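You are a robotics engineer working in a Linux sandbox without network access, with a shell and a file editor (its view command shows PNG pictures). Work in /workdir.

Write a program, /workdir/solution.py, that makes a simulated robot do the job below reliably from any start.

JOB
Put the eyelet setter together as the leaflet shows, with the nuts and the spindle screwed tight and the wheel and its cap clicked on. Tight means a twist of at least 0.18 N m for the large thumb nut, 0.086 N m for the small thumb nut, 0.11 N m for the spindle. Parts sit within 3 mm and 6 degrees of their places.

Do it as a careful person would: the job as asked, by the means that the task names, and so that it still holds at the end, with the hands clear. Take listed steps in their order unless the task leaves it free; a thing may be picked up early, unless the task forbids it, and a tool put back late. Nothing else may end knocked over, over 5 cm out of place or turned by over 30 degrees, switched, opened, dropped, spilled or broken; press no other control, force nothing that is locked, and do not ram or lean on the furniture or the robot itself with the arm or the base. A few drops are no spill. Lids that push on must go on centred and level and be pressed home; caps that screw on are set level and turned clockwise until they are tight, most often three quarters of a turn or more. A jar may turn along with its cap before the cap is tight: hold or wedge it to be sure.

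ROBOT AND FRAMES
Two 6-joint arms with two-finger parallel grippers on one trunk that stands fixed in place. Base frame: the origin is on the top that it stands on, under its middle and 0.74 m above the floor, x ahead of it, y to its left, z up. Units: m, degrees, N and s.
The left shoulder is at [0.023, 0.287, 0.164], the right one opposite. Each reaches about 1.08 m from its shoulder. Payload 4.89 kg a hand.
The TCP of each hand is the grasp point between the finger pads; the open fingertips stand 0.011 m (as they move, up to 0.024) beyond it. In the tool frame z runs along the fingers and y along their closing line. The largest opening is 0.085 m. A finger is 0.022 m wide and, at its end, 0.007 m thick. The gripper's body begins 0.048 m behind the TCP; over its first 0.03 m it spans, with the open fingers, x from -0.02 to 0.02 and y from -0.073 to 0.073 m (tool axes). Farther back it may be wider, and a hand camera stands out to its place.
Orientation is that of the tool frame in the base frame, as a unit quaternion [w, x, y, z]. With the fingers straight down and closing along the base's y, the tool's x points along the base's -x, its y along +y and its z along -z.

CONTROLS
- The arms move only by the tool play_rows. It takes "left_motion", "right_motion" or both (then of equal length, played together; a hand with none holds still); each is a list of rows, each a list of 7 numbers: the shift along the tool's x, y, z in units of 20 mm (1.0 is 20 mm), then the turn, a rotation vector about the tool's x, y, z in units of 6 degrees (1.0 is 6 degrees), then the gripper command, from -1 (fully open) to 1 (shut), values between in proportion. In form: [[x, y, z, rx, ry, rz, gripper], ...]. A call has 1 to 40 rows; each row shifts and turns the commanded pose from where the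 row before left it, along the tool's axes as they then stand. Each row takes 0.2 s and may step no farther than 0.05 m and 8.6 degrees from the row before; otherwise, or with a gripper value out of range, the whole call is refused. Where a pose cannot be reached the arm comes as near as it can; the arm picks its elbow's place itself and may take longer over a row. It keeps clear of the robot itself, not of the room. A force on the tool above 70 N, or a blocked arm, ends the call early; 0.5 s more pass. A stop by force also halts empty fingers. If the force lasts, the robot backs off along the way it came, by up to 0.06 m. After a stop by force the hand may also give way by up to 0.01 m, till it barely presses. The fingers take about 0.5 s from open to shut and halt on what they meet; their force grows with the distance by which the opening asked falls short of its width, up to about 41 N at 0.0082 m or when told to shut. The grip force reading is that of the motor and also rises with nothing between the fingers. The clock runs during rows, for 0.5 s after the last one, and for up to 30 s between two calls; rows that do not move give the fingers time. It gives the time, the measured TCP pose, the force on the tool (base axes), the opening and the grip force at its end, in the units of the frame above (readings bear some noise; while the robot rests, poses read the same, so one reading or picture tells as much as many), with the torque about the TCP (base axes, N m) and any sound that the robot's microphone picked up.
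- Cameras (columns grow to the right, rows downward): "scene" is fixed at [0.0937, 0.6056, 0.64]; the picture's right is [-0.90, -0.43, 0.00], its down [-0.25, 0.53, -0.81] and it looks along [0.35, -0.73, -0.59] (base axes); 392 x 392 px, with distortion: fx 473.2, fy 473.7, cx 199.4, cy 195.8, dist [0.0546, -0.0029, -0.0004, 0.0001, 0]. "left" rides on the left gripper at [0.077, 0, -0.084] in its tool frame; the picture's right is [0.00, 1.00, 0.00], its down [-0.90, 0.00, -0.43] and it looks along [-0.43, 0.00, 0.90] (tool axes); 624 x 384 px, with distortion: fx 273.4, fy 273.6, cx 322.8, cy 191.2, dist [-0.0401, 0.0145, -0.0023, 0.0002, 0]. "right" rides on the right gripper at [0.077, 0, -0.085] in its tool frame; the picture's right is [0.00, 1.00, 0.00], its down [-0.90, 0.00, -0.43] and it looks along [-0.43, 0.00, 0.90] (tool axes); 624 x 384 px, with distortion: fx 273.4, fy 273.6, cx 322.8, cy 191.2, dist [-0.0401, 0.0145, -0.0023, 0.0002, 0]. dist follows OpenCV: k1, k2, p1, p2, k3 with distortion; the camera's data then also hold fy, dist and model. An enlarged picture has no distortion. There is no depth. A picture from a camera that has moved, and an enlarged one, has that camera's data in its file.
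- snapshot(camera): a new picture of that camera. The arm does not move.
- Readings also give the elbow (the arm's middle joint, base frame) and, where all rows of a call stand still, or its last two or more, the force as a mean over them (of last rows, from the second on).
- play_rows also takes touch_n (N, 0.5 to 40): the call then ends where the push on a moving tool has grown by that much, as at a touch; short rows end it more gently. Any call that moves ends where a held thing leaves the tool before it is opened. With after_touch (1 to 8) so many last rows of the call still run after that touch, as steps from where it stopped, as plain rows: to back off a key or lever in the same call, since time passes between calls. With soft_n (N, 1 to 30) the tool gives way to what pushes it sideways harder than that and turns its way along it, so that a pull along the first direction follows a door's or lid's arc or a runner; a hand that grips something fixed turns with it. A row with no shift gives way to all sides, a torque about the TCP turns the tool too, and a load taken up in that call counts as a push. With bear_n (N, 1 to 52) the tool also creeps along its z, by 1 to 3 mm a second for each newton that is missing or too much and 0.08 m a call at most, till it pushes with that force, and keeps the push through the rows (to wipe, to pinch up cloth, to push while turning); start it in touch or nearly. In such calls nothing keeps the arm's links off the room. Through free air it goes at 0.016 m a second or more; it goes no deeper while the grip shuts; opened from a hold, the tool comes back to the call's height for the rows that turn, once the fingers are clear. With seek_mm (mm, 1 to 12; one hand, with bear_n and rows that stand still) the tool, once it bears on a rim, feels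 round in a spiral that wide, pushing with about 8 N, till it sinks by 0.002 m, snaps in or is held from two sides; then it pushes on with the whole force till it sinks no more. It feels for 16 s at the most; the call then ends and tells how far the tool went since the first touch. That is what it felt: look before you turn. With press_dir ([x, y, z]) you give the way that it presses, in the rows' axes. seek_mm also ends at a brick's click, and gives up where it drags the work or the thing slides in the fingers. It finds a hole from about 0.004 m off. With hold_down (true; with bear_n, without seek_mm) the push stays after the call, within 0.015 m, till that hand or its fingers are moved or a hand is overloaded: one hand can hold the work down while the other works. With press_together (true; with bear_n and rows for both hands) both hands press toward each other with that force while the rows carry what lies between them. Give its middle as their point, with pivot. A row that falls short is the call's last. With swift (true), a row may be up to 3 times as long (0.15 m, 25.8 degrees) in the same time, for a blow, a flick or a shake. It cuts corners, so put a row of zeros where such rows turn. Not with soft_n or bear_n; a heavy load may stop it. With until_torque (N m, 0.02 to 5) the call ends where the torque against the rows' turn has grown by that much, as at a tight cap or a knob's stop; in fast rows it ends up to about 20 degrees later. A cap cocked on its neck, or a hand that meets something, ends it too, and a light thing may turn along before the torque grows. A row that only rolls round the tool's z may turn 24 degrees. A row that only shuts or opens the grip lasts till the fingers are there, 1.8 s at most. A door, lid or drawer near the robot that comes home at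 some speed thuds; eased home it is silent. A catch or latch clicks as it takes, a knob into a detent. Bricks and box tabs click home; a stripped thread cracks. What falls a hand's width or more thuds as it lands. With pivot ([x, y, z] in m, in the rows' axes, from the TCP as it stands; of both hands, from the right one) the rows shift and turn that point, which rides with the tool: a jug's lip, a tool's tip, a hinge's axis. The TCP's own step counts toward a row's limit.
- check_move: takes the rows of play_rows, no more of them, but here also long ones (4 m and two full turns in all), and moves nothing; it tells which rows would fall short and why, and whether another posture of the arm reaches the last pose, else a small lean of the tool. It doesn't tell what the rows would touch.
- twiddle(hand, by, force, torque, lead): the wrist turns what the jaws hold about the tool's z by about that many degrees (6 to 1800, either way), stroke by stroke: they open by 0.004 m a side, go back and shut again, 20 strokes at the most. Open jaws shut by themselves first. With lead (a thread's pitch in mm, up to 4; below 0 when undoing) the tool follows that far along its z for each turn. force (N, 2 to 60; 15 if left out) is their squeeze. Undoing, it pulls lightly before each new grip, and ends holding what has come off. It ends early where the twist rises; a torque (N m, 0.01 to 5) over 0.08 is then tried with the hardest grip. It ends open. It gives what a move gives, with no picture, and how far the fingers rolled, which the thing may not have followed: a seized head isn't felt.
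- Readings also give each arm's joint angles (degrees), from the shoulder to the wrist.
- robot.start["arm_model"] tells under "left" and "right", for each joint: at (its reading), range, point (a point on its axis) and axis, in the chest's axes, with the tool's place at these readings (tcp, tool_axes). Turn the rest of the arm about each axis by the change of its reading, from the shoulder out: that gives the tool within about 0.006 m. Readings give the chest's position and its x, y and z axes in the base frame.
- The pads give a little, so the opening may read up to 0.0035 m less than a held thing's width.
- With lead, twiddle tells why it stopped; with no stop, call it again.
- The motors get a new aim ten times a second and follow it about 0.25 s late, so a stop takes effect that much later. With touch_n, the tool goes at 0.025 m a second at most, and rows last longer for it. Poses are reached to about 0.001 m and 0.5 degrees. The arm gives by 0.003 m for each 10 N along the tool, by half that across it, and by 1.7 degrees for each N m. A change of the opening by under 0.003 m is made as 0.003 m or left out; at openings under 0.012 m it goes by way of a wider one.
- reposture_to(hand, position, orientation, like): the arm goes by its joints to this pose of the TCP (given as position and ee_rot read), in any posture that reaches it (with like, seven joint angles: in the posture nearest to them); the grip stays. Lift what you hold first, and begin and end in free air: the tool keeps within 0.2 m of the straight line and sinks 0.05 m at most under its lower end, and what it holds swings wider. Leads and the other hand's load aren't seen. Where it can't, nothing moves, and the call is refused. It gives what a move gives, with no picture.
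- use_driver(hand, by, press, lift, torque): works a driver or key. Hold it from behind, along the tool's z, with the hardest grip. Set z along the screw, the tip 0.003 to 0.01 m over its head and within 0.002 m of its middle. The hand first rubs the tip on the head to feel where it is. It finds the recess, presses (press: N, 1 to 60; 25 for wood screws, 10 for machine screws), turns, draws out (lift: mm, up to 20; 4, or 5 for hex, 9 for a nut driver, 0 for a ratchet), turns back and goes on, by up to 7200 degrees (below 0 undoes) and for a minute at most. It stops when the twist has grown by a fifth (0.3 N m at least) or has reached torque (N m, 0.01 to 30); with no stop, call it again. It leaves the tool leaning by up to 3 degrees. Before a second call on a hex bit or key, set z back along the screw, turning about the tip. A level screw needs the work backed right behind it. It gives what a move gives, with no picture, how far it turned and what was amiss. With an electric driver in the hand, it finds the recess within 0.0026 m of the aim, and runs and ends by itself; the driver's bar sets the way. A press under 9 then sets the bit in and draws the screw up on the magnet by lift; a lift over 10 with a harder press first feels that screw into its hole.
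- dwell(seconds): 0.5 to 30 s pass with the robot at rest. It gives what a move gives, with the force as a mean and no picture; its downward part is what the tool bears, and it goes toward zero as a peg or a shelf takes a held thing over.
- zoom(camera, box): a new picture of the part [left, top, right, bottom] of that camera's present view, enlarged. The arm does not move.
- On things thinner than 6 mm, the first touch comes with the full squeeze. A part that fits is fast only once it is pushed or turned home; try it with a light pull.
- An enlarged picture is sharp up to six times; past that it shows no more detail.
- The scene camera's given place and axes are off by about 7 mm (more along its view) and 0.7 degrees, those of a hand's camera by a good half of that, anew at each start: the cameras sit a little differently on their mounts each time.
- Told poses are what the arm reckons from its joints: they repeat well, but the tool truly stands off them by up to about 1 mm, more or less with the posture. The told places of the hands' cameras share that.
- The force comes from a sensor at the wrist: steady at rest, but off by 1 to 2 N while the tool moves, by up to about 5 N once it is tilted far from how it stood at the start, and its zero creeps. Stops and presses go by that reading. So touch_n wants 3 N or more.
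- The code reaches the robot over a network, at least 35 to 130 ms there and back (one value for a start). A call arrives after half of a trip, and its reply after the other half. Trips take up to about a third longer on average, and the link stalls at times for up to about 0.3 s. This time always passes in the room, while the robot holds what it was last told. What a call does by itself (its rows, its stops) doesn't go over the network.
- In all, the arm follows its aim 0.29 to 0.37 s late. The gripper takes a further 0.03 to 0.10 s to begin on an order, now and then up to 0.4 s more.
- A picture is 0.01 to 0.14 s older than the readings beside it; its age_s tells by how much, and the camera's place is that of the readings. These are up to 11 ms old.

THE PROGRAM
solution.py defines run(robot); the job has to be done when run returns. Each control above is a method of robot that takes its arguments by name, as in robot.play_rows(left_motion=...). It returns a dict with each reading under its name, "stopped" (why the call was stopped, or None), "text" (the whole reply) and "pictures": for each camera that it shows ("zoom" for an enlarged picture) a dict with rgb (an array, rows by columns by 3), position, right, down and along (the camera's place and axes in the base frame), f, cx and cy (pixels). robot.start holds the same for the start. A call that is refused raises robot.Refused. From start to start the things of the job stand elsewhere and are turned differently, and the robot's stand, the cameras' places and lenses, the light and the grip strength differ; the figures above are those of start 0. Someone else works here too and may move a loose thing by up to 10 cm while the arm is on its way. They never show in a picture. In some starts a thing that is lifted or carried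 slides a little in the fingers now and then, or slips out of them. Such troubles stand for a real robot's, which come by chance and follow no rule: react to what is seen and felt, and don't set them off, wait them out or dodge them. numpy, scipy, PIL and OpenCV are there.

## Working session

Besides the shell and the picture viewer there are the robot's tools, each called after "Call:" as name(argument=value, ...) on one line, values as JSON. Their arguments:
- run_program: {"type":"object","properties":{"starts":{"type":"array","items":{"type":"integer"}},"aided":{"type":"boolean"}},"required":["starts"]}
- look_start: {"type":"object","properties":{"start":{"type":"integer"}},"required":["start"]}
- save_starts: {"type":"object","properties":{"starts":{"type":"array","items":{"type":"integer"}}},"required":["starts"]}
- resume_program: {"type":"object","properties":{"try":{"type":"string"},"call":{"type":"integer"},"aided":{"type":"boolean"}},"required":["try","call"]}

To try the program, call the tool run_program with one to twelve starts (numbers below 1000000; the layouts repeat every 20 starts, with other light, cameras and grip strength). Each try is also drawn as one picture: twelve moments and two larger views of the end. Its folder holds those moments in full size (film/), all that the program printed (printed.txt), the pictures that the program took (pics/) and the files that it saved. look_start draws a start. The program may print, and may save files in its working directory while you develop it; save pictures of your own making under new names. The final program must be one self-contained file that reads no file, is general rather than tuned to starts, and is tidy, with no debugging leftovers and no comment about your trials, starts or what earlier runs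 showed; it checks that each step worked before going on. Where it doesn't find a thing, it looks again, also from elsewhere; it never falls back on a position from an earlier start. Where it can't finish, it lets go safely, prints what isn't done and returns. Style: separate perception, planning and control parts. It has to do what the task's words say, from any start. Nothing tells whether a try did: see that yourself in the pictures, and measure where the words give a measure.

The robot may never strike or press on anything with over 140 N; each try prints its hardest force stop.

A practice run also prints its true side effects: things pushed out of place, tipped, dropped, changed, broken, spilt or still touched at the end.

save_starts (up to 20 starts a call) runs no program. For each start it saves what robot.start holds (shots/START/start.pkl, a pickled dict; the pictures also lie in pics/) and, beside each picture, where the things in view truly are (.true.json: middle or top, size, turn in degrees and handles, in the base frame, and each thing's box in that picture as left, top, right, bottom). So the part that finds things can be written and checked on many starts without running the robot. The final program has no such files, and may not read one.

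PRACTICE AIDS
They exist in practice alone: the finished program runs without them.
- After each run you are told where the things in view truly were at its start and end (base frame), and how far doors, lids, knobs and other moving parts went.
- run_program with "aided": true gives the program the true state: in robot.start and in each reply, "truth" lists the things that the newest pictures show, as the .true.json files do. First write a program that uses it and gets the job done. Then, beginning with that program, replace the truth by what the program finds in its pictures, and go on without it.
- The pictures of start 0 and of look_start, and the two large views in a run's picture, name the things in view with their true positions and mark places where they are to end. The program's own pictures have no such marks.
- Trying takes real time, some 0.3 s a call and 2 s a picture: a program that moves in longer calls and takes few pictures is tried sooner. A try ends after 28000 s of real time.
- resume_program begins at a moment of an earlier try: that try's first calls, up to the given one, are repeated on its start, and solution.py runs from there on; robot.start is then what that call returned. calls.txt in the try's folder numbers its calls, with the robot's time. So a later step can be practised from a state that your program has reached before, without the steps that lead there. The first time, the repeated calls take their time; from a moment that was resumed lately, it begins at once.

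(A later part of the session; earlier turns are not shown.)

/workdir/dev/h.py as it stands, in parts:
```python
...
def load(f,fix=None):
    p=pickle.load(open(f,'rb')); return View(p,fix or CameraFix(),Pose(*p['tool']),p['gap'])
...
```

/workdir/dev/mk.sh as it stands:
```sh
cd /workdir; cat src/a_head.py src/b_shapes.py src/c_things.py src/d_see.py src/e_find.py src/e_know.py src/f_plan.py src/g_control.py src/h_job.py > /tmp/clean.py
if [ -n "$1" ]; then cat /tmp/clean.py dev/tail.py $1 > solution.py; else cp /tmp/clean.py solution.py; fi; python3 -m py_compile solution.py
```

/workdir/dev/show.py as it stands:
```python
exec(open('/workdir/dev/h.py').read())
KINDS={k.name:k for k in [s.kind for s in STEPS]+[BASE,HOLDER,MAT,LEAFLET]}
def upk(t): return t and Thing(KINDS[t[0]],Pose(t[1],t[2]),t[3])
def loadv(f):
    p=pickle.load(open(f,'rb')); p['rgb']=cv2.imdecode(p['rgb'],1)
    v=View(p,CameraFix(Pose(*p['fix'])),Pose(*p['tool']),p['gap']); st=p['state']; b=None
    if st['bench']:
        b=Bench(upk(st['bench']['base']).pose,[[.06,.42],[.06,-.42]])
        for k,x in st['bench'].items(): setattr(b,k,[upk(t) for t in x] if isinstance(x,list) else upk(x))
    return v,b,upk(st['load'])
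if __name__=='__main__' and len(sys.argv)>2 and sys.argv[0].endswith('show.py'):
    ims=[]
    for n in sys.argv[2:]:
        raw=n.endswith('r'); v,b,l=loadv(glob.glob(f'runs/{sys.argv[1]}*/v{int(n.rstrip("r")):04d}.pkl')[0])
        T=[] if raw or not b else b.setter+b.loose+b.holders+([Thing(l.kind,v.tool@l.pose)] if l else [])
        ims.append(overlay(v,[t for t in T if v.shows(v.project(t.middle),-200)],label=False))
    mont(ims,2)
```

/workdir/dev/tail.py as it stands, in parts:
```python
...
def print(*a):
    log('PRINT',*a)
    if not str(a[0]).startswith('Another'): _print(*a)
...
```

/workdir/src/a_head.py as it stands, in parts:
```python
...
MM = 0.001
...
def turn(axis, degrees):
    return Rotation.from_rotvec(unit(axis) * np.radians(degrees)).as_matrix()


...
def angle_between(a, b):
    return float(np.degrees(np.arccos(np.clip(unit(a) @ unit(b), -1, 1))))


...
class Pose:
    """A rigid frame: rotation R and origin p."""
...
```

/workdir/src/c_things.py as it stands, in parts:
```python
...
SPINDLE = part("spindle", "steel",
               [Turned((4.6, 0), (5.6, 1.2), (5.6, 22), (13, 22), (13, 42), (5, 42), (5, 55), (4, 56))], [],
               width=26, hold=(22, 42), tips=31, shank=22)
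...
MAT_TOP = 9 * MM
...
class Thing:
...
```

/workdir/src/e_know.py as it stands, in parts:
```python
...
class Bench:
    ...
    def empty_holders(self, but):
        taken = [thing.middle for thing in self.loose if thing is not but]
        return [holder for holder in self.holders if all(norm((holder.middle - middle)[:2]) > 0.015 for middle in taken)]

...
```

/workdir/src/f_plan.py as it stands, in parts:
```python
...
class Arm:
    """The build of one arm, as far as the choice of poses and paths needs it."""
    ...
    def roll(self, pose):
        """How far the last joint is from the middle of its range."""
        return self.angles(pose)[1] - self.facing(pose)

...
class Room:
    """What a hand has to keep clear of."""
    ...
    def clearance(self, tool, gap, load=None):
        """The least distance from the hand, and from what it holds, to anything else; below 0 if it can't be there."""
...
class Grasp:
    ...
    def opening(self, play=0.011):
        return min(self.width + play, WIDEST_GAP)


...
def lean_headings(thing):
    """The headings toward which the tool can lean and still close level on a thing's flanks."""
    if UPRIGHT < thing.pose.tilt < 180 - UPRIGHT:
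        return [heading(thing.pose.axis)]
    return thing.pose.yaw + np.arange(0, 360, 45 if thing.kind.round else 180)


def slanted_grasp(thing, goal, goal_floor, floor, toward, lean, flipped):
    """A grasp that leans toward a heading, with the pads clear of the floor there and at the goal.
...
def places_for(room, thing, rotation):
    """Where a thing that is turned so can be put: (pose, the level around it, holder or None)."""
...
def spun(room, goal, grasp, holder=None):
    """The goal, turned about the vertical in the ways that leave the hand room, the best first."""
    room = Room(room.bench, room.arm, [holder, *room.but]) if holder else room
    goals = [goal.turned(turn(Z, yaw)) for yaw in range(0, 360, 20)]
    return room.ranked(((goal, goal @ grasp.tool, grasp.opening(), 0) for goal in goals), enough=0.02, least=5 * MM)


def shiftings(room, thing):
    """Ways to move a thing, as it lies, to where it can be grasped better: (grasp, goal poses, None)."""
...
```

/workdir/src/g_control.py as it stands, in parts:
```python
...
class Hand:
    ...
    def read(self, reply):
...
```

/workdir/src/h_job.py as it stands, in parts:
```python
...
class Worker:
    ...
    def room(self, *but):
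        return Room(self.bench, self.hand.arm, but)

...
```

Call:
run_program(starts=[41,42,43,44,45,46])

```text
start 41: the program crashed; ended at 18 s after 12 calls; force stops 0; side effects: none; picture: runs/031_start41/film.png
truly, at the start (base frame, m): lower die middle [0.48, -0.005, 0.037], turned -90.0 degrees; cloth fence middle [0.27, -0.14, 0.016], turned -87.0 degrees; return spring middle [0.529, 0.17, 0.029], turned -144.0 degrees; buffer middle [0.314, 0.138, 0.015], turned -177.0 degrees; return spring middle [0.286, -0.364, 0.029], turned -135.0 degrees; buffer middle [0.279, -0.234, 0.015], turned 70.0 degrees; ram plate middle [0.371, 0.015, 0.016], turned 173.0 degrees; top punch middle [0.325, -0.372, 0.028], turned 7.0 degrees; yoke middle [0.34, -0.452, 0.016], turned 152.0 degrees; large thumb nut middle [0.135, -0.051, 0.007], turned -27.0 degrees; large thumb nut middle [0.265, -0.275, 0.016], turned 90.0 degrees; small thumb nut middle [0.497, -0.203, 0.016], turned 6.0 degrees; spindle middle [0.467, -0.074, 0.022], turned 16.0 degrees; hand wheel middle [0.495, 0.085, 0.02], turned 90.0 degrees; hub cap middle [0.458, -0.395, 0.015], turned -32.0 degrees; leaflet middle [0.634, -0.14, 0.142], turned -90.0 degrees
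truly, at the end (base frame, m): lower die middle [0.48, -0.005, 0.037], turned -90.0 degrees; cloth fence middle [0.27, -0.14, 0.016], turned -87.0 degrees; return spring middle [0.529, 0.17, 0.029], turned -144.0 degrees; buffer middle [0.314, 0.138, 0.015], turned -177.0 degrees; return spring middle [0.286, -0.364, 0.029], turned -135.0 degrees; buffer middle [0.279, -0.234, 0.015], turned 70.0 degrees; ram plate middle [0.371, 0.015, 0.016], turned 173.0 degrees; top punch middle [0.325, -0.372, 0.028], turned 7.0 degrees; yoke middle [0.34, -0.452, 0.016], turned 152.0 degrees; large thumb nut middle [0.135, -0.051, 0.007], turned -27.0 degrees; large thumb nut middle [0.265, -0.275, 0.016], turned 90.0 degrees; small thumb nut middle [0.497, -0.203, 0.016], turned 6.0 degrees; spindle middle [0.467, -0.074, 0.022], turned 16.0 degrees; hand wheel middle [0.495, 0.085, 0.02], turned 90.0 degrees; hub cap middle [0.458, -0.395, 0.015], turned -32.0 degrees; setter base middle [0.38, -0.14, 0.071], turned -90.0 degrees
Traceback (most recent call last):
  File "solution.py", line 1995, in run
    try: _run(robot)
         ~~~~^^^^^^^
  File "solution.py", line 1899, in run
    worker.persist(worker.set_up, attempts=3)
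    ~~~~~~~~~~~~~~^^^^^^^^^^^^^^^^^^^^^^^^^^^
  File "solution.py", line 1475, in persist
    return action(*arguments)
  File "solution.py", line 1533, in set_up
    self.calibrate()
    ~~~~~~~~~~~~~~^^
  File "solution.py", line 1943, in g
    if after: after(r,b,*a,**k)
              ~~~~~^^^^^^^^^^^^
  File "solution.py", line 1974, in <lambda>
    spy(Worker,'calibrate',lambda r,b,w:log('calib',ps(w.bench.base.pose),w.bench.base.score,ps(w.hand.fix.pose)))
                                        ~~~^^^^^^^^^^^^^^^^^^^^^^^^^^^^^^^^^^^^^^^^^^^^^^^^^^^^^^^^^^^^^^^^^^^^^^
  File "solution.py", line 1934, in log
    def log(*a): print(f"[{P.n} {P.last['time_s']:.0f}]",*[np.round(x,2) if isinstance(x,(np.ndarray,float)) else x for x in a],file=LOG,flush=True)
                 ~~~~~^^^^^^^^^^^^^^^^^^^^^^^^^^^^^^^^^^^^^^^^^^^^^^^^^^^^^^^^^^^^^^^^^^^^^^^^^^^^^^^^^^^^^^^^^^^^^^^^^^^^^^^^^^^^^^^^^^^^^^^^^^^^^^
TypeError: print() got an unexpected keyword argument 'file'

During handling of the above exception, another exception occurred:

Traceback (most recent call last):
  File "solution.py", line 1996, in run
    except Exception: log(traceback.format_exc()[-900:]); print('CRASH')
                      ~~~^^^^^^^^^^^^^^^^^^^^^^^^^^^^^^^
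  File "solution.py", line 1934, in log
    def log(*a): print(f"[{P.n} {P.last['time_s']:.0f}]",*[np.round(x,2) if isinstance(x,(np.ndarray,float)) else x for x in a],file=LOG,flush=True)
                 ~~~~~^^^^^^^^^^^^^^^^^^^^^^^^^^^^^^^^^^^^^^^^^^^^^^^^^^^^^^^^^^^^^^^^^^^^^^^^^^^^^^^^^^^^^^^^^^^^^^^^^^^^^^^^^^^^^^^^^^^^^^^^^^^^^^
TypeError: print() got an unexpected keyword argument 'file'

start 42: the program crashed; ended at 20 s after 12 calls; force stops 0; side effects: none; picture: runs/031_start42/film.png
truly, at the start (base frame, m): lower die middle [0.48, 0.195, 0.037], turned -90.0 degrees; cloth fence middle [0.261, 0.046, 0.016], turned 9.0 degrees; return spring middle [0.296, 0.092, 0.029], turned -40.0 degrees; buffer middle [0.241, 0.33, 0.015], turned 26.0 degrees; return spring middle [0.443, -0.223, 0.029], turned 175.0 degrees; buffer middle [0.317, -0.051, 0.015], turned 50.0 degrees; ram plate middle [0.373, 0.299, 0.016], turned -96.0 degrees; top punch middle [0.388, -0.163, 0.028], turned -161.0 degrees; yoke middle [0.305, -0.248, 0.016], turned -87.0 degrees; large thumb nut middle [0.27, 0.263, 0.016], turned -154.0 degrees; small thumb nut middle [0.291, 0.158, 0.016], turned 180.0 degrees; spindle middle [0.461, -0.116, 0.022], turned 56.0 degrees; hand wheel middle [0.454, 0.335, 0.02], turned -140.0 degrees; hub cap middle [0.47, -0.014, 0.015], turned 71.0 degrees; leaflet middle [0.634, 0.06, 0.142], turned -90.0 degrees; setter base middle [0.38, 0.06, 0.071], turned -90.0 degrees
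truly, at the end (base frame, m): lower die middle [0.48, 0.195, 0.037], turned -90.0 degrees; cloth fence middle [0.261, 0.046, 0.016], turned 9.0 degrees; return spring middle [0.296, 0.092, 0.029], turned -40.0 degrees; buffer middle [0.241, 0.33, 0.015], turned 26.0 degrees; return spring middle [0.443, -0.223, 0.029], turned 175.0 degrees; buffer middle [0.317, -0.051, 0.015], turned 50.0 degrees; ram plate middle [0.373, 0.299, 0.016], turned -96.0 degrees; top punch middle [0.388, -0.163, 0.028], turned -161.0 degrees; yoke middle [0.305, -0.248, 0.016], turned -87.0 degrees; large thumb nut middle [0.27, 0.263, 0.016], turned -154.0 degrees; small thumb nut middle [0.291, 0.158, 0.016], turned 180.0 degrees; spindle middle [0.461, -0.116, 0.022], turned 56.0 degrees; hand wheel middle [0.454, 0.335, 0.02], turned -140.0 degrees; hub cap middle [0.47, -0.014, 0.015], turned 71.0 degrees; setter base middle [0.38, 0.06, 0.071], turned -90.0 degrees; blue project board middle [0.47, 0.06, 0.019], turned -90.0 degrees
Traceback (most recent call last):
  File "solution.py", line 1995, in run
    try: _run(robot)
         ~~~~^^^^^^^
  File "solution.py", line 1899, in run
    worker.persist(worker.set_up, attempts=3)
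    ~~~~~~~~~~~~~~^^^^^^^^^^^^^^^^^^^^^^^^^^^
  File "solution.py", line 1475, in persist
    return action(*arguments)
  File "solution.py", line 1533, in set_up
    self.calibrate()
    ~~~~~~~~~~~~~~^^
  File "solution.py", line 1943, in g
    if after: after(r,b,*a,**k)
              ~~~~~^^^^^^^^^^^^
  File "solution.py", line 1974, in <lambda>
    spy(Worker,'calibrate',lambda r,b,w:log('calib',ps(w.bench.base.pose),w.bench.base.score,ps(w.hand.fix.pose)))
                                        ~~~^^^^^^^^^^^^^^^^^^^^^^^^^^^^^^^^^^^^^^^^^^^^^^^^^^^^^^^^^^^^^^^^^^^^^^
  File "solution.py", line 1934, in log
    def log(*a): print(f"[{P.n} {P.last['time_s']:.0f}]",*[np.round(x,2) if isinstance(x,(np.ndarray,float)) else x for x in a],file=LOG,flush=True)
                 ~~~~~^^^^^^^^^^^^^^^^^^^^^^^^^^^^^^^^^^^^^^^^^^^^^^^^^^^^^^^^^^^^^^^^^^^^^^^^^^^^^^^^^^^^^^^^^^^^^^^^^^^^^^^^^^^^^^^^^^^^^^^^^^^^^^
TypeError: print() got an unexpected keyword argument 'file'

During handling of the above exception, another exception occurred:

Traceback (most recent call last):
  File "solution.py", line 1996, in run
    except Exception: log(traceback.format_exc()[-900:]); print('CRASH')
                      ~~~^^^^^^^^^^^^^^^^^^^^^^^^^^^^^^^
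  File "solution.py", line 1934, in log
    def log(*a): print(f"[{P.n} {P.last['time_s']:.0f}]",*[np.round(x,2) if isinstance(x,(np.ndarray,float)) else x for x in a],file=LOG,flush=True)
                 ~~~~~^^^^^^^^^^^^^^^^^^^^^^^^^^^^^^^^^^^^^^^^^^^^^^^^^^^^^^^^^^^^^^^^^^^^^^^^^^^^^^^^^^^^^^^^^^^^^^^^^^^^^^^^^^^^^^^^^^^^^^^^^^^^^^
TypeError: print() got an unexpected keyword argument 'file'

start 43: the program crashed; ended at 16 s after 12 calls; force stops 0; side effects: none; picture: runs/031_start43/film.png
truly, at the start (base frame, m): lower die middle [0.48, 0.095, 0.037], turned -90.0 degrees; cloth fence middle [0.253, -0.056, 0.016], turned -158.0 degrees; return spring middle [0.365, 0.277, 0.029], turned -35.0 degrees; buffer middle [0.506, -0.14, 0.015], turned -72.0 degrees; return spring middle [0.4, -0.323, 0.029], turned -70.0 degrees; buffer middle [0.261, -0.128, 0.015], turned -84.0 degrees; ram plate middle [0.353, 0.169, 0.016], turned -101.0 degrees; top punch middle [0.308, -0.319, 0.028], turned 33.0 degrees; yoke middle [0.31, -0.255, 0.016], turned 3.0 degrees; large thumb nut middle [0.202, 0.156, 0.012], turned -60.0 degrees; large thumb nut middle [0.319, -0.163, 0.016], turned 118.0 degrees; small thumb nut middle [0.357, 0.066, 0.016], turned -133.0 degrees; spindle middle [0.46, -0.213, 0.022], turned -96.0 degrees; hand wheel middle [0.455, 0.255, 0.02], turned -168.0 degrees; hub cap middle [0.519, -0.284, 0.015], turned 31.0 degrees; leaflet middle [0.634, -0.04, 0.142], turned -90.0 degrees
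truly, at the end (base frame, m): lower die middle [0.48, 0.095, 0.037], turned -90.0 degrees; cloth fence middle [0.253, -0.056, 0.016], turned -158.0 degrees; return spring middle [0.365, 0.277, 0.029], turned -35.0 degrees; buffer middle [0.506, -0.14, 0.015], turned -72.0 degrees; return spring middle [0.4, -0.323, 0.029], turned -70.0 degrees; buffer middle [0.261, -0.128, 0.015], turned -84.0 degrees; ram plate middle [0.353, 0.169, 0.016], turned -101.0 degrees; top punch middle [0.308, -0.319, 0.028], turned 33.0 degrees; yoke middle [0.31, -0.255, 0.016], turned 3.0 degrees; large thumb nut middle [0.202, 0.156, 0.012], turned -60.0 degrees; large thumb nut middle [0.319, -0.163, 0.016], turned 118.0 degrees; small thumb nut middle [0.357, 0.066, 0.016], turned -133.0 degrees; spindle middle [0.46, -0.213, 0.022], turned -96.0 degrees; hand wheel middle [0.455, 0.255, 0.02], turned -168.0 degrees; hub cap middle [0.519, -0.284, 0.015], turned 31.0 degrees; setter base middle [0.38, -0.04, 0.071], turned -90.0 degrees
Traceback (most recent call last):
  File "solution.py", line 1995, in run
    try: _run(robot)
         ~~~~^^^^^^^
  File "solution.py", line 1899, in run
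    worker.persist(worker.set_up, attempts=3)
    ~~~~~~~~~~~~~~^^^^^^^^^^^^^^^^^^^^^^^^^^^
  File "solution.py", line 1475, in persist
    return action(*arguments)
  File "solution.py", line 1533, in set_up
    self.calibrate()
    ~~~~~~~~~~~~~~^^
  File "solution.py", line 1943, in g
    if after: after(r,b,*a,**k)
              ~~~~~^^^^^^^^^^^^
  File "solution.py", line 1974, in <lambda>
    spy(Worker,'calibrate',lambda r,b,w:log('calib',ps(w.bench.base.pose),w.bench.base.score,ps(w.hand.fix.pose)))
                                        ~~~^^^^^^^^^^^^^^^^^^^^^^^^^^^^^^^^^^^^^^^^^^^^^^^^^^^^^^^^^^^^^^^^^^^^^^
  File "solution.py", line 1934, in log
    def log(*a): print(f"[{P.n} {P.last['time_s']:.0f}]",*[np.round(x,2) if isinstance(x,(np.ndarray,float)) else x for x in a],file=LOG,flush=True)
                 ~~~~~^^^^^^^^^^^^^^^^^^^^^^^^^^^^^^^^^^^^^^^^^^^^^^^^^^^^^^^^^^^^^^^^^^^^^^^^^^^^^^^^^^^^^^^^^^^^^^^^^^^^^^^^^^^^^^^^^^^^^^^^^^^^^^
TypeError: print() got an unexpected keyword argument 'file'

During handling of the above exception, another exception occurred:

Traceback (most recent call last):
  File "solution.py", line 1996, in run
    except Exception: log(traceback.format_exc()[-900:]); print('CRASH')
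                      ~~~^^^^^^^^^^^^^^^^^^^^^^^^^^^^^^^
  File "solution.py", line 1934, in log
    def log(*a): print(f"[{P.n} {P.last['time_s']:.0f}]",*[np.round(x,2) if isinstance(x,(np.ndarray,float)) else x for x in a],file=LOG,flush=True)
                 ~~~~~^^^^^^^^^^^^^^^^^^^^^^^^^^^^^^^^^^^^^^^^^^^^^^^^^^^^^^^^^^^^^^^^^^^^^^^^^^^^^^^^^^^^^^^^^^^^^^^^^^^^^^^^^^^^^^^^^^^^^^^^^^^^^^
TypeError: print() got an unexpected keyword argument 'file'

start 44: the program crashed; ended at 17 s after 12 calls; force stops 0; side effects: none; picture: runs/031_start44/film.png
truly, at the start (base frame, m): lower die middle [0.48, 0.095, 0.037], turned -90.0 degrees; cloth fence middle [0.274, -0.006, 0.016], turned -93.0 degrees; return spring middle [0.302, 0.246, 0.029], turned 49.0 degrees; buffer middle [0.434, -0.152, 0.015], turned 167.0 degrees; return spring middle [0.51, -0.024, 0.029], turned 136.0 degrees; buffer middle [0.261, -0.113, 0.015], turned 135.0 degrees; ram plate middle [0.363, 0.226, 0.016], turned -96.0 degrees; top punch middle [0.512, -0.096, 0.028], turned -115.0 degrees; yoke middle [0.292, -0.3, 0.016], turned -159.0 degrees; large thumb nut middle [0.241, 0.167, 0.016], turned -12.0 degrees; large thumb nut middle [0.318, -0.189, 0.016], turned 140.0 degrees; small thumb nut middle [0.256, 0.246, 0.016], turned 89.0 degrees; spindle middle [0.486, 0.024, 0.022], turned 150.0 degrees; hand wheel middle [0.45, 0.249, 0.02], turned -93.0 degrees; hub cap middle [0.504, -0.139, 0.015], turned 99.0 degrees; leaflet middle [0.634, -0.04, 0.142], turned -90.0 degrees
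truly, at the end (base frame, m): lower die middle [0.48, 0.095, 0.037], turned -90.0 degrees; cloth fence middle [0.274, -0.006, 0.016], turned -93.0 degrees; return spring middle [0.302, 0.246, 0.029], turned 49.0 degrees; buffer middle [0.434, -0.152, 0.015], turned 167.0 degrees; return spring middle [0.51, -0.024, 0.029], turned 136.0 degrees; buffer middle [0.261, -0.113, 0.015], turned 135.0 degrees; ram plate middle [0.363, 0.226, 0.016], turned -96.0 degrees; top punch middle [0.512, -0.096, 0.028], turned -115.0 degrees; yoke middle [0.292, -0.3, 0.016], turned -159.0 degrees; large thumb nut middle [0.241, 0.167, 0.016], turned -12.0 degrees; large thumb nut middle [0.318, -0.189, 0.016], turned 140.0 degrees; small thumb nut middle [0.256, 0.246, 0.016], turned 89.0 degrees; spindle middle [0.486, 0.024, 0.022], turned 150.0 degrees; hand wheel middle [0.45, 0.249, 0.02], turned -93.0 degrees; hub cap middle [0.504, -0.139, 0.015], turned 99.0 degrees; setter base middle [0.38, -0.04, 0.071], turned -90.0 degrees
Traceback (most recent call last):
  File "solution.py", line 1995, in run
    try: _run(robot)
         ~~~~^^^^^^^
  File "solution.py", line 1899, in run
    worker.persist(worker.set_up, attempts=3)
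    ~~~~~~~~~~~~~~^^^^^^^^^^^^^^^^^^^^^^^^^^^
  File "solution.py", line 1475, in persist
    return action(*arguments)
  File "solution.py", line 1533, in set_up
    self.calibrate()
    ~~~~~~~~~~~~~~^^
  File "solution.py", line 1943, in g
    if after: after(r,b,*a,**k)
              ~~~~~^^^^^^^^^^^^
  File "solution.py", line 1974, in <lambda>
    spy(Worker,'calibrate',lambda r,b,w:log('calib',ps(w.bench.base.pose),w.bench.base.score,ps(w.hand.fix.pose)))
                                        ~~~^^^^^^^^^^^^^^^^^^^^^^^^^^^^^^^^^^^^^^^^^^^^^^^^^^^^^^^^^^^^^^^^^^^^^^
  File "solution.py", line 1934, in log
    def log(*a): print(f"[{P.n} {P.last['time_s']:.0f}]",*[np.round(x,2) if isinstance(x,(np.ndarray,float)) else x for x in a],file=LOG,flush=True)
                 ~~~~~^^^^^^^^^^^^^^^^^^^^^^^^^^^^^^^^^^^^^^^^^^^^^^^^^^^^^^^^^^^^^^^^^^^^^^^^^^^^^^^^^^^^^^^^^^^^^^^^^^^^^^^^^^^^^^^^^^^^^^^^^^^^^^
TypeError: print() got an unexpected keyword argument 'file'

During handling of the above exception, another exception occurred:

Traceback (most recent call last):
  File "solution.py", line 1996, in run
    except Exception: log(traceback.format_exc()[-900:]); print('CRASH')
                      ~~~^^^^^^^^^^^^^^^^^^^^^^^^^^^^^^^
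  File "solution.py", line 1934, in log
    def log(*a): print(f"[{P.n} {P.last['time_s']:.0f}]",*[np.round(x,2) if isinstance(x,(np.ndarray,float)) else x for x in a],file=LOG,flush=True)
                 ~~~~~^^^^^^^^^^^^^^^^^^^^^^^^^^^^^^^^^^^^^^^^^^^^^^^^^^^^^^^^^^^^^^^^^^^^^^^^^^^^^^^^^^^^^^^^^^^^^^^^^^^^^^^^^^^^^^^^^^^^^^^^^^^^^^
TypeError: print() got an unexpected keyword argument 'file'

start 45: the program crashed; ended at 18 s after 12 calls; force stops 0; side effects: none; picture: runs/031_start45/film.png
truly, at the start (base frame, m): lower die middle [0.48, 0.145, 0.037], turned -90.0 degrees; cloth fence middle [0.26, -0.029, 0.016], turned 88.0 degrees; return spring middle [0.456, -0.112, 0.029], turned -12.0 degrees; buffer middle [0.289, 0.131, 0.015], turned 162.0 degrees; return spring middle [0.377, -0.106, 0.029], turned -70.0 degrees; buffer middle [0.335, -0.125, 0.015], turned -90.0 degrees; ram plate middle [0.344, 0.254, 0.016], turned -33.0 degrees; top punch middle [0.4, -0.235, 0.028], turned -112.0 degrees; yoke middle [0.31, -0.205, 0.016], turned 3.0 degrees; large thumb nut middle [0.216, 0.237, 0.016], turned 176.0 degrees; large thumb nut middle [0.265, -0.125, 0.016], turned 90.0 degrees; small thumb nut middle [0.498, 0.327, 0.016], turned -69.0 degrees; spindle middle [0.287, -0.275, 0.022], turned 51.0 degrees; hand wheel middle [0.581, 0.28, 0.02], turned 30.0 degrees; hub cap middle [0.364, -0.303, 0.015], turned -68.0 degrees; leaflet middle [0.634, 0.01, 0.142], turned -90.0 degrees
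truly, at the end (base frame, m): lower die middle [0.48, 0.145, 0.037], turned -90.0 degrees; cloth fence middle [0.26, -0.029, 0.016], turned 88.0 degrees; return spring middle [0.456, -0.112, 0.029], turned -12.0 degrees; buffer middle [0.289, 0.131, 0.015], turned 162.0 degrees; return spring middle [0.377, -0.106, 0.029], turned -70.0 degrees; buffer middle [0.335, -0.125, 0.015], turned -90.0 degrees; ram plate middle [0.344, 0.254, 0.016], turned -33.0 degrees; top punch middle [0.4, -0.235, 0.028], turned -112.0 degrees; yoke middle [0.31, -0.205, 0.016], turned 3.0 degrees; large thumb nut middle [0.216, 0.237, 0.016], turned 176.0 degrees; large thumb nut middle [0.265, -0.125, 0.016], turned 90.0 degrees; small thumb nut middle [0.498, 0.327, 0.016], turned -69.0 degrees; spindle middle [0.287, -0.275, 0.022], turned 51.0 degrees; hand wheel middle [0.581, 0.28, 0.02], turned 30.0 degrees; hub cap middle [0.364, -0.303, 0.015], turned -68.0 degrees; setter base middle [0.38, 0.01, 0.071], turned -90.0 degrees
Traceback (most recent call last):
  File "solution.py", line 1995, in run
    try: _run(robot)
         ~~~~^^^^^^^
  File "solution.py", line 1899, in run
    worker.persist(worker.set_up, attempts=3)
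    ~~~~~~~~~~~~~~^^^^^^^^^^^^^^^^^^^^^^^^^^^
  File "solution.py", line 1475, in persist
    return action(*arguments)
  File "solution.py", line 1533, in set_up
    self.calibrate()
    ~~~~~~~~~~~~~~^^
  File "solution.py", line 1943, in g
    if after: after(r,b,*a,**k)
              ~~~~~^^^^^^^^^^^^
  File "solution.py", line 1974, in <lambda>
    spy(Worker,'calibrate',lambda r,b,w:log('calib',ps(w.bench.base.pose),w.bench.base.score,ps(w.hand.fix.pose)))
                                        ~~~^^^^^^^^^^^^^^^^^^^^^^^^^^^^^^^^^^^^^^^^^^^^^^^^^^^^^^^^^^^^^^^^^^^^^^
  File "solution.py", line 1934, in log
    def log(*a): print(f"[{P.n} {P.last['time_s']:.0f}]",*[np.round(x,2) if isinstance(x,(np.ndarray,float)) else x for x in a],file=LOG,flush=True)
                 ~~~~~^^^^^^^^^^^^^^^^^^^^^^^^^^^^^^^^^^^^^^^^^^^^^^^^^^^^^^^^^^^^^^^^^^^^^^^^^^^^^^^^^^^^^^^^^^^^^^^^^^^^^^^^^^^^^^^^^^^^^^^^^^^^^^
TypeError: print() got an unexpected keyword argument 'file'

During handling of the above exception, another exception occurred:

Traceback (most recent call last):
  File "solution.py", line 1996, in run
    except Exception: log(traceback.format_exc()[-900:]); print('CRASH')
                      ~~~^^^^^^^^^^^^^^^^^^^^^^^^^^^^^^^
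  File "solution.py", line 1934, in log
    def log(*a): print(f"[{P.n} {P.last['time_s']:.0f}]",*[np.round(x,2) if isinstance(x,(np.ndarray,float)) else x for x in a],file=LOG,flush=True)
                 ~~~~~^^^^^^^^^^^^^^^^^^^^^^^^^^^^^^^^^^^^^^^^^^^^^^^^^^^^^^^^^^^^^^^^^^^^^^^^^^^^^^^^^^^^^^^^^^^^^^^^^^^^^^^^^^^^^^^^^^^^^^^^^^^^^^
TypeError: print() got an unexpected keyword argument 'file'

start 46: the program crashed; ended at 19 s after 12 calls; force stops 0; side effects: none; picture: runs/031_start46/film.png
truly, at the start (base frame, m): lower die middle [0.48, 0.245, 0.037], turned -90.0 degrees; cloth fence middle [0.217, 0.078, 0.016], turned -85.0 degrees; return spring middle [0.465, 0.029, 0.029], turned -128.0 degrees; buffer middle [0.487, 0.395, 0.015], turned 72.0 degrees; return spring middle [0.404, -0.149, 0.029], turned 59.0 degrees; buffer middle [0.285, 0.04, 0.015], turned 143.0 degrees; ram plate middle [0.303, 0.376, 0.016], turned 63.0 degrees; top punch middle [0.415, -0.067, 0.028], turned -26.0 degrees; yoke middle [0.347, -0.176, 0.016], turned -88.0 degrees; large thumb nut middle [0.154, 0.211, 0.007], turned 5.0 degrees; large thumb nut middle [0.265, -0.025, 0.016], turned 90.0 degrees; small thumb nut middle [0.319, 0.255, 0.016], turned -122.0 degrees; spindle middle [0.451, -0.033, 0.022], turned -40.0 degrees; hand wheel middle [0.561, 0.388, 0.02], turned -90.0 degrees; hub cap middle [0.503, -0.137, 0.015], turned -35.0 degrees; setter base middle [0.38, 0.11, 0.071], turned -90.0 degrees
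truly, at the end (base frame, m): lower die middle [0.48, 0.245, 0.037], turned -90.0 degrees; cloth fence middle [0.217, 0.078, 0.016], turned -85.0 degrees; return spring middle [0.465, 0.029, 0.029], turned -128.0 degrees; buffer middle [0.487, 0.395, 0.015], turned 72.0 degrees; return spring middle [0.404, -0.149, 0.029], turned 59.0 degrees; buffer middle [0.285, 0.04, 0.015], turned 143.0 degrees; ram plate middle [0.303, 0.376, 0.016], turned 63.0 degrees; top punch middle [0.415, -0.067, 0.028], turned -26.0 degrees; yoke middle [0.347, -0.176, 0.016], turned -88.0 degrees; large thumb nut middle [0.154, 0.211, 0.007], turned 5.0 degrees; large thumb nut middle [0.265, -0.025, 0.016], turned 90.0 degrees; small thumb nut middle [0.319, 0.255, 0.016], turned -122.0 degrees; spindle middle [0.451, -0.033, 0.022], turned -40.0 degrees; hand wheel middle [0.561, 0.388, 0.02], turned -90.0 degrees; hub cap middle [0.503, -0.137, 0.015], turned -35.0 degrees; setter base middle [0.38, 0.11, 0.071], turned -90.0 degrees
Traceback (most recent call last):
  File "solution.py", line 1995, in run
    try: _run(robot)
         ~~~~^^^^^^^
  File "solution.py", line 1899, in run
    worker.persist(worker.set_up, attempts=3)
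    ~~~~~~~~~~~~~~^^^^^^^^^^^^^^^^^^^^^^^^^^^
  File "solution.py", line 1475, in persist
    return action(*arguments)
  File "solution.py", line 1533, in set_up
    self.calibrate()
    ~~~~~~~~~~~~~~^^
  File "solution.py", line 1943, in g
    if after: after(r,b,*a,**k)
              ~~~~~^^^^^^^^^^^^
  File "solution.py", line 1974, in <lambda>
    spy(Worker,'calibrate',lambda r,b,w:log('calib',ps(w.bench.base.pose),w.bench.base.score,ps(w.hand.fix.pose)))
                                        ~~~^^^^^^^^^^^^^^^^^^^^^^^^^^^^^^^^^^^^^^^^^^^^^^^^^^^^^^^^^^^^^^^^^^^^^^
  File "solution.py", line 1934, in log
    def log(*a): print(f"[{P.n} {P.last['time_s']:.0f}]",*[np.round(x,2) if isinstance(x,(np.ndarray,float)) else x for x in a],file=LOG,flush=True)
                 ~~~~~^^^^^^^^^^^^^^^^^^^^^^^^^^^^^^^^^^^^^^^^^^^^^^^^^^^^^^^^^^^^^^^^^^^^^^^^^^^^^^^^^^^^^^^^^^^^^^^^^^^^^^^^^^^^^^^^^^^^^^^^^^^^^^
TypeError: print() got an unexpected keyword argument 'file'

During handling of the above exception, another exception occurred:

Traceback (most recent call last):
  File "solution.py", line 1996, in run
    except Exception: log(traceback.format_exc()[-900:]); print('CRASH')
                      ~~~^^^^^^^^^^^^^^^^^^^^^^^^^^^^^^^
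  File "solution.py", line 1934, in log
    def log(*a): print(f"[{P.n} {P.last['time_s']:.0f}]",*[np.round(x,2) if isinstance(x,(np.ndarray,float)) else x for x in a],file=LOG,flush=True)
                 ~~~~~^^^^^^^^^^^^^^^^^^^^^^^^^^^^^^^^^^^^^^^^^^^^^^^^^^^^^^^^^^^^^^^^^^^^^^^^^^^^^^^^^^^^^^^^^^^^^^^^^^^^^^^^^^^^^^^^^^^^^^^^^^^^^^
TypeError: print() got an unexpected keyword argument 'file'
```

```bash
cd /workdir; sed -i 's/^def log(\*a): print(/def log(*a): _print(/' dev/tail.py; sh dev/mk.sh dev/none.py; grep -n "def log" dev/tail.py | cut -c1-60
```

```text
25:def log(*a): _print(f"[{P.n} {P.last['time_s']:.0f}]",*[n
```

Call:
run_program(starts=[42])

```text
start 42: the program ran to its end; ended at 1837 s after 1231 calls; force stops 0; side effects: none; picture: runs/032_start42/film.png
truly, at the start (base frame, m): lower die middle [0.48, 0.195, 0.037], turned -90.0 degrees; cloth fence middle [0.261, 0.046, 0.016], turned 9.0 degrees; return spring middle [0.296, 0.092, 0.029], turned -40.0 degrees; buffer middle [0.241, 0.33, 0.015], turned 26.0 degrees; return spring middle [0.443, -0.223, 0.029], turned 175.0 degrees; buffer middle [0.317, -0.051, 0.015], turned 50.0 degrees; ram plate middle [0.373, 0.299, 0.016], turned -96.0 degrees; top punch middle [0.388, -0.163, 0.028], turned -161.0 degrees; yoke middle [0.305, -0.248, 0.016], turned -87.0 degrees; large thumb nut middle [0.27, 0.263, 0.016], turned -154.0 degrees; small thumb nut middle [0.291, 0.158, 0.016], turned 180.0 degrees; spindle middle [0.461, -0.116, 0.022], turned 56.0 degrees; hand wheel middle [0.454, 0.335, 0.02], turned -140.0 degrees; hub cap middle [0.47, -0.014, 0.015], turned 71.0 degrees; leaflet middle [0.634, 0.06, 0.142], turned -90.0 degrees; setter base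 middle [0.38, 0.06, 0.071], turned -90.0 degrees
truly, at the end (base frame, m): lower die middle [0.368, 0.06, 0.031], turned -120.0 degrees; cloth fence middle [0.416, 0.059, 0.038], turned -90.0 degrees; return spring middle [0.368, 0.012, 0.051], turned -30.0 degrees; buffer middle [0.367, 0.012, 0.091], turned -6.0 degrees; return spring middle [0.367, 0.108, 0.051], turned -155.0 degrees; buffer middle [0.368, 0.109, 0.091], turned 50.0 degrees; ram plate middle [0.367, 0.06, 0.078], turned 90.0 degrees; top punch middle [0.367, 0.06, 0.078], turned -132.0 degrees; yoke middle [0.368, 0.06, 0.113], turned -90.0 degrees; large thumb nut middle [0.368, 0.012, 0.127], turned -42.0 degrees; large thumb nut middle [0.368, 0.108, 0.127], turned -114.0 degrees; spindle middle [0.452, -0.11, 0.022], turned 146.0 degrees; hand wheel middle [0.454, 0.335, 0.02], turned -140.0 degrees; hub cap middle [0.47, -0.014, 0.015], turned 71.0 degrees
Stopped, since the spindle can't be taken. Not fitted: spindle, hand wheel, hub cap.
```

```bash
cd /workdir; cut -c1-150 runs/032_start42/log.txt | grep -v "stroke True\|feel \|nudge\|cannot reach\|picked\|PRINT Another" | head -120
```

```text
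[12 20] calib [379.7  60.1   9. ] t0.0 y0 0.64 [0.8 1.8 5.1] t0.1 y-0
[33 45] calib [379.8  60.2   9. ] t0.0 y0 0.69 [-0.2  1.  -6.8] t0.1 y-0
[45 53] search: missing [] holders 3 new [('fence', 0.86, 0), ('nut', 0.72, 0), ('spring', 0.58, 0), ('spring', 0.59, 0), ('plate', 0.68, 0), ('buffer
[45 53] CHECKPOINT 0 cloth fence
[49 72]  close cloth fence 0.86 [260.7  46.1   8.8] t0.1 y9 moved [ 0.31  0.39 -0.  ]
[58 85]  setter 0.75 moved [-0.34 -0.07] 0.03
[60 86]  inhand 0.9 was 0.92 prior off [-0.4  -0.48 -0.03]
[68 99]  setter 0.78 moved [0.51 0.15] 0.01
[68 99]  examine (array([-0.2, -0.5,  0. ]), 0.82)
[68 99] CHECKPOINT 1 lower die
[71 103]  close lower die 0.61 [479.2 195.2  21. ] t0.0 y-0 moved [-0.5  -0.18 -0.01]
[80 115]  setter 0.69 moved [-0.47 -0.23] 0.05
[82 116]  inhand 0.69 was 0.67 prior off [-0.23 -0.5   0.  ]
[90 129]  setter 0.64 moved [0.09 0.17] 0.02
[90 129]  examine (array([ 0.3, -0.3, -0. ]), 0.67)
[90 129] CHECKPOINT 2 small thumb nut
[93 132]  close small thumb nut 0.67 [290.4 158.2   9.1] t0.0 y0 moved [ 0.39  0.25 -0.01]
[102 146]  setter 0.8 moved [ 0.41 -0.18] 0.0
[104 147]  inhand 0.78 was 0.62 prior off [-0.14 -0.4   0.  ]
[143 267]   stroke False l [ 36.5 -19.7  63.1] aim[0. 0. 0.] roll4 F[-0.6  0.7  0.3] T[-0.07 -0.01 -0.09] gap21.9/20.3
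[153 282]   wound 0.26 by 16.0 l [ 36.3 -19.9  62.9] aim[-0.3 -0.2  0. ] roll107 F[-1.7  0.7  0.3] T[-0.11 -0.32  0.26] gap21.9/41.6
[158 286]  setter 0.75 moved [-0.09 -0.15] -0.01
[158 286]  examine (array([-0.1,  0.1, -0. ]), 0.66)
[158 286] CHECKPOINT 3 return spring
[161 290]  close return spring 0.43 [296.6  91.8   9. ] t0.0 y-0 moved [ 1.33 -0.45 -0.01]
[170 299] search: missing ['return spring'] holders 3 new []
[170 299]  around None
[174 309]  close return spring 0.62 [ 443.7 -222.5    8.8] t0.1 y1 moved [-0.05 -1.5  -0.01]
[183 322]  setter 0.77 moved [0.21 0.07] -0.06
[185 323]  inhand 0.56 was 0.56 prior off [ 0.15  0.64 -0.01]
[194 340]  setter 0.65 moved [-0.19  0.19] 0.05
[194 340]  examine (array([-0.1,  0.1,  0. ]), 0.63)
[194 340] CHECKPOINT 4 return spring
[219 361] search: missing [] holders 3 new [('spring', 0.56, 0), ('plate', 0.67, 0), ('buffer', 0.73, 0), ('buffer', 0.7, 0), ('punch', 0.68, 0), ('yo
[222 371]  close return spring 0.43 [296.5  91.6   8.9] t0.0 y0 moved [ 1.35 -0.81 -0.01]
[231 380] search: missing ['return spring'] holders 3 new []
[231 380]  around None
[256 402] search: missing [] holders 3 new [('spring', 0.55, 0), ('plate', 0.66, 0), ('buffer', 0.7, 0), ('buffer', 0.73, 0), ('punch', 0.67, 0), ('yo
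[260 418]  close return spring 0.42 [296.3  91.9   9. ] t0.0 y0 moved [ 0.86 -0.55 -0.01]
[269 426] search: missing ['return spring'] holders 3 new []
[269 426]  around None
[294 448] search: missing [] holders 3 new [('spring', 0.56, 0), ('plate', 0.68, 0), ('buffer', 0.69, 0), ('buffer', 0.73, 0), ('punch', 0.67, 0), ('y
[298 464]  close return spring 0.42 [295.   93.2   9. ] t0.0 y0 moved [-0.13  0.79 -0.  ]
[307 473] search: missing ['return spring'] holders 3 new []
[307 473]  around None
[332 495] search: missing [] holders 3 new [('spring', 0.57, 0), ('plate', 0.68, 0), ('buffer', 0.73, 0), ('buffer', 0.67, 0), ('punch', 0.68, 0), ('y
[335 506]  close return spring 0.44 [296.3  92.5   8.9] t0.0 y0 moved [ 1.07 -0.03 -0.  ]
[344 515] search: missing [] holders 3 new [('spring', 0.55, 0)]
[344 515]  around ('[295.3  92.7  10.6] t1.4 y-10', 0.55)
[353 529]  setter 0.72 moved [ 0.02 -0.12] -0.04
[355 530]  inhand 0.56 was 0.57 prior off [ 0.12 -0.21  0.01]
[364 547]  setter 0.7 moved [-0.39 -0.1 ] -0.01
[364 547]  examine (array([0.9, 0.4, 0. ]), 0.6)
[364 547] CHECKPOINT 5 ram plate
[368 556]  close ram plate 0.9 [372.5 299.    8.9] t0.1 y84 moved [ 0.97 -0.27 -0.03]
[377 570]  setter 0.6 moved [ 0.06 -0.09] 0.01
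[379 572]  inhand 0.74 was 0.89 prior off [-0.06 -0.54  0.03]
[390 590]  setter 0.65 moved [-0.03  0.32] 0.04
[390 590]  examine (array([-0.3, -0.5, -0. ]), 0.83)
[390 590] CHECKPOINT 6 buffer
[394 600]  close buffer 0.8 [316.9 -50.9   8.9] t0.1 y0 moved [-0.83 -0.46 -0.  ]
[403 612]  setter 0.69 moved [ 0.37 -0.16] 0.07
[405 614]  inhand 0.66 was 0.65 prior off [0.05 0.64 0.01]
[413 627]  setter 0.59 moved [-0.03  0.04] -0.09
[413 627]  examine (array([0.3, 0.3, 0. ]), 0.66)
[413 627] CHECKPOINT 7 buffer
[417 636]  close buffer 0.67 [240.2 329.9   9. ] t0.0 y-0 moved [ 0.79 -0.08  0.  ]
[425 646]  set_down [379.  220.1   9. ] t0.0 y-0 mat
[427 648]  inhand 0.68 was 0.66 prior off [-0.33 -0.05  0.01]
[430 654]    ! play_rows stopped in row 7 (left hand): the held thing left the tool; the commanded pose is now the measured one {}
[435 659]  close buffer 0.72 [379.3 219.2   9. ] t0.1 y-0 moved [ 0.38 -0.86 -0.01]
[444 672]  setter 0.64 moved [-0.52 -0.22] 0.05
[446 673]  inhand 0.58 was 0.62 prior off [ 0.22 -1.05  0.01]
[460 695]  setter 0.55 moved [0.25 0.18] -0.01
[460 695]  examine (array([-0.4, -0.1, -0. ]), 0.71)
[460 695] CHECKPOINT 8 top punch
[464 704]  close top punch 0.69 [ 387.8 -163.1    9. ] t0.2 y0 moved [-0.12 -0.13 -0.  ]
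[473 716]  setter 0.72 moved [ 0.15 -0.  ] -0.05
[475 718]  inhand 0.6 was 0.65 prior off [-0.05  0.52 -0.  ]
[483 730]  setter 0.67 moved [-0.14  0.24] -0.05
[483 730]  examine (array([0.3, 0.7, 0. ]), 0.76)
[483 730] CHECKPOINT 9 yoke
[486 734]  close yoke 0.8 [ 304.8 -247.9    9. ] t0.2 y93 moved [-0.22  0.07 -0.04]
[495 747]  setter 0.56 moved [0.28 0.1 ] -0.07
[497 748]  inhand 0.83 was 0.79 prior off [ 0.82  0.44 -0.01]
[505 760]  setter 0.7 moved [ 0.02 -0.33] 0.07
[505 760]  examine (array([-0. , -0.2, -0. ]), 0.68)
[505 760] CHECKPOINT 10 large thumb nut
[508 764]  close large thumb nut 0.73 [264.9 -74.8   9. ] t0.0 y0 moved [-0.59 -0.58 -0.  ]
[517 778]  setter 0.68 moved [0.11 0.43] 0.04
[519 779]  inhand 0.76 was 0.79 prior off [ 0.28  0.52 -0.01]
[536 858]   stroke False r [-11.6  47.6 137.6] aim[0. 0. 0.] roll-19 F[-0.4  0.4  0.4] T[-0.03 -0.02 -0.08] gap27.2/19.9
[544 871]   wound 0.33 by 12.0 r [-11.5  47.7 137.4] aim[-0.5  0.2  0.2] roll153 F[0.7 1.3 0.6] T[-0.11 -0.01  0.33] gap27.2/42.4
[549 875]  setter 0.68 moved [0.19 0.12] 0.05
[549 875]  examine (array([-0.2, -0.2,  0. ]), 0.77)
[549 875] CHECKPOINT 11 large thumb nut
[553 885]  close large thumb nut 0.63 [269.5 262.9   8.9] t0.1 y-0 moved [ 0.74 -0.56 -0.01]
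[562 899]  setter 0.68 moved [-0.35 -0.08] 0.07
[564 900]  inhand 0.76 was 0.8 prior off [-0.   -0.48  0.01]
[581 979]   stroke False l [-12.4 -47.8 138.7] aim[0. 0. 0.] roll-21 F[-0.9 -0.2  0.6] T[ 0.11 -0.06 -0.02] gap27.2/17.9
[601 1007]   wound 0.36 by 36.0 l [-12.3 -47.7 138.2] aim[ 0.3 -0.3 -0.5] roll129 F[-0.5 -0.2  0.8] T[ 0.09 -0.04  0.36] gap27.2/41.4
[606 1011]  setter 0.71 moved [-0.25 -0.37] -0.43
[606 1011]  examine (array([ 0.1, -0.3, -0. ]), 0.62)
[606 1011] CHECKPOINT 12 spindle
[610 1021]  close spindle 0.62 [467.3 -87.4  21.9] t90.0 y-126 moved [-0.8  -0.95  0.  ]
[613 1024]  close spindle 0.63 [467.4 -87.4  21.9] t90.0 y-126 moved [ 0.07 -0.02 -0.  ]
[616 1027]  close spindle 0.63 [467.4 -87.4  21.9] t90.0 y-126 moved [ 0.05 -0.03  0.  ]
[620 1038]  close spindle 0.48 [467.  -87.1  21.9] t90.0 y-125 moved [-0.18  0.19  0.01]
[629 1047] search: missing ['spindle'] holders 3 new []
[629 1047]  around None
[654 1071] search: missing [] holders 3 new [('spindle', 0.49, 90), ('wheel', 0.65, 0), ('cap', 0.68, 0)]
[657 1078]  close spindle 0.63 [467.3 -87.2  21.9] t90.0 y-125 moved [-1.28 -0.46  0.  ]
[660 1081]  close spindle 0.64 [467.2 -87.1  21.9] t90.0 y-126 moved [-0.06  0.13  0.  ]
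[663 1084]  close spindle 0.65 [467.2 -87.1  21.9] t90.0 y-126 moved [-0.05 -0.03  0.  ]
[667 1095]  close spindle 0.5 [466.8 -87.1  21.9] t90.0 y-125 moved [-0.11 -0.1   0.01]
[676 1104] search: missing ['spindle'] holders 3 new []
[676 1104]  around None
[676 1104] SETBACK the spindle can't be taken
[703 1130] search: missing [] holders 3 new [('spindle', 0.48, 90), ('wheel', 0.65, 0), ('cap', 0.67, 0)]
[706 1138]  close spindle 0.62 [467.3 -87.4  21.9] t90.0 y-125 moved [-1.02 -0.62 -0.  ]
```

```bash
cd /workdir; cat dev/h.py | head -30; cat > /tmp/t.py <<'EE'
exec(open('/workdir/dev/show.py').read())
v,b,l=loadv('runs/032_start42/v0613.pkl')
d=pickle.load(open('runs/032_start42/ck606.pkl','rb'))
v2,b2,_=loadv('runs/032_start42/v0610.pkl')
print([(t.kind.name,np.round(t.middle,3)) for t in b.holders+b.loose])
th=Thing(SPINDLE,Pose([.4673,-.0874,.0219],turn(Z,-124)@turn(Y,90)))
b.loose.append(th)
for side in('right','left'):
    arm=Arm(d['start'],side); room=Room(b,arm,[th])
    print(side,len(b.empty_holders(th)))
    pose=th.pose; toward=lean_headings(th)[0]
    places=places_for(room,th,turn(turn(Z,toward)@Y,-90)@pose.R)
    for flipped,share in product((False,True),(.35,.45,.25)):
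        goal,level,holder=places[0]
        g=slanted_grasp(th,goal,level,MAT_TOP,toward,share*90,flipped)
        print(flipped,share,g and (round(room.clearance(pose@g.tool,g.opening())/MM,1),round(arm.roll(pose@g.tool)),len(spun(room,goal,g,holder))))
    print('shift',[(round(angle_between((pose@g.tool).axis,-Z)),len(gs)) for g,gs,_ in islice(shiftings(room,th),8)])
EE
export OMP_NUM_THREADS=1; python3 /tmp/t.py; python3 dev/show.py 032_start42 161 161r 610 620
```

```text
import sys,pickle,glob,json,time,os
os.chdir('/workdir')
for f in sorted(glob.glob('src/[a-f]_*.py')): exec(compile(open(f).read(),f,'exec'))
def rundir(n): return glob.glob(f'runs/01[23]_start{n}')[0]
def load(f,fix=None):
    p=pickle.load(open(f,'rb')); return View(p,fix or CameraFix(),Pose(*p['tool']),p['gap'])
def truth(n):
    out=[]
    L=[pickle.load(open(rundir(n)+'/'+k,'rb')) for k in ('truth2.pkl','truth.pkl')]
    for f in glob.glob(f'shots/{n%20}/pics/*.true.json'):
        d=json.load(open(f)); L.append(d if isinstance(d,list) else d['things'])
    for l in L:
        for t in l or []:
            if not any(o['name']==t['name'] and norm(np.subtract(o['centre'],t['centre']))<0.005 for o in out): out.append(t)
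    return out
def overlay(v,things,sc=1.,others=(),label=True):
    im=cv2.resize(v.rgb[:,:,::-1].copy(),None,fx=sc,fy=sc,interpolation=cv2.INTER_CUBIC)
    for t in things:
        P,_=v.outline(t,[*things,*others])
        for u in v.project(t.pose.at(P)): cv2.circle(im,tuple(np.round((u+.5)*sc-.5).astype(int)),0 if sc<1.5 else 1,(255,0,255),-1)
        if len(P) and label: cv2.putText(im,f'{t.kind.name.split()[-1]} {t.score:.2f}',tuple((v.project(t.middle)*sc+[8,-14]).astype(int)),0,0.4,(0,0,0),1)
    return im
def mont(ims,cols,out='pics/m1.png',sc=1):
    ims=[cv2.resize(i,None,fx=sc,fy=sc,interpolation=cv2.INTER_AREA) for i in ims]
    h=max(i.shape[0] for i in ims); w=max(i.shape[1] for i in ims); o=np.zeros((-(-len(ims)//cols)*h,cols*w,3),np.uint8)
    for k,i in enumerate(ims): o[k//cols*h:k//cols*h+i.shape[0],k%cols*w:k%cols*w+i.shape[1]]=i
    cv2.imwrite(out,o)
NAMES={k.name:k for k in (FENCE,DIE,SPRING,BUFFER,RAM,PUNCH,YOKE,LARGE_NUT,SMALL_NUT,SPINDLE,WHEEL,CAP)}
def tiles(n):
    C=pickle.load(open('dev/cal.pkl','rb')); out=[]
[('holder', array([ 0.481, -0.075,  0.023])), ('holder', array([ 0.48 , -0.145,  0.023])), ('holder', array([0.48 , 0.195, 0.023])), ('hand wheel', array([0.453, 0.335, 0.019])), ('hub cap', array([ 0.469, -0.014,  0.015]))]
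right 3
False 0.35 (-6.8, -134, 0)
False 0.45 (-6.5, -130, 11)
False 0.25 (-7.0, -138, 0)
True 0.35 (-6.8, 46, 7)
True 0.45 (-6.5, 50, 13)
True 0.25 (-7.0, 42, 6)
shift []
left 3
False 0.35 (-6.8, -70, 0)
False 0.45 (-6.5, -68, 7)
False 0.25 (-7.0, -73, 0)
True 0.35 (-6.8, 110, 7)
True 0.45 (-6.5, 112, 9)
True 0.25 (-7.0, 107, 6)
shift []
```

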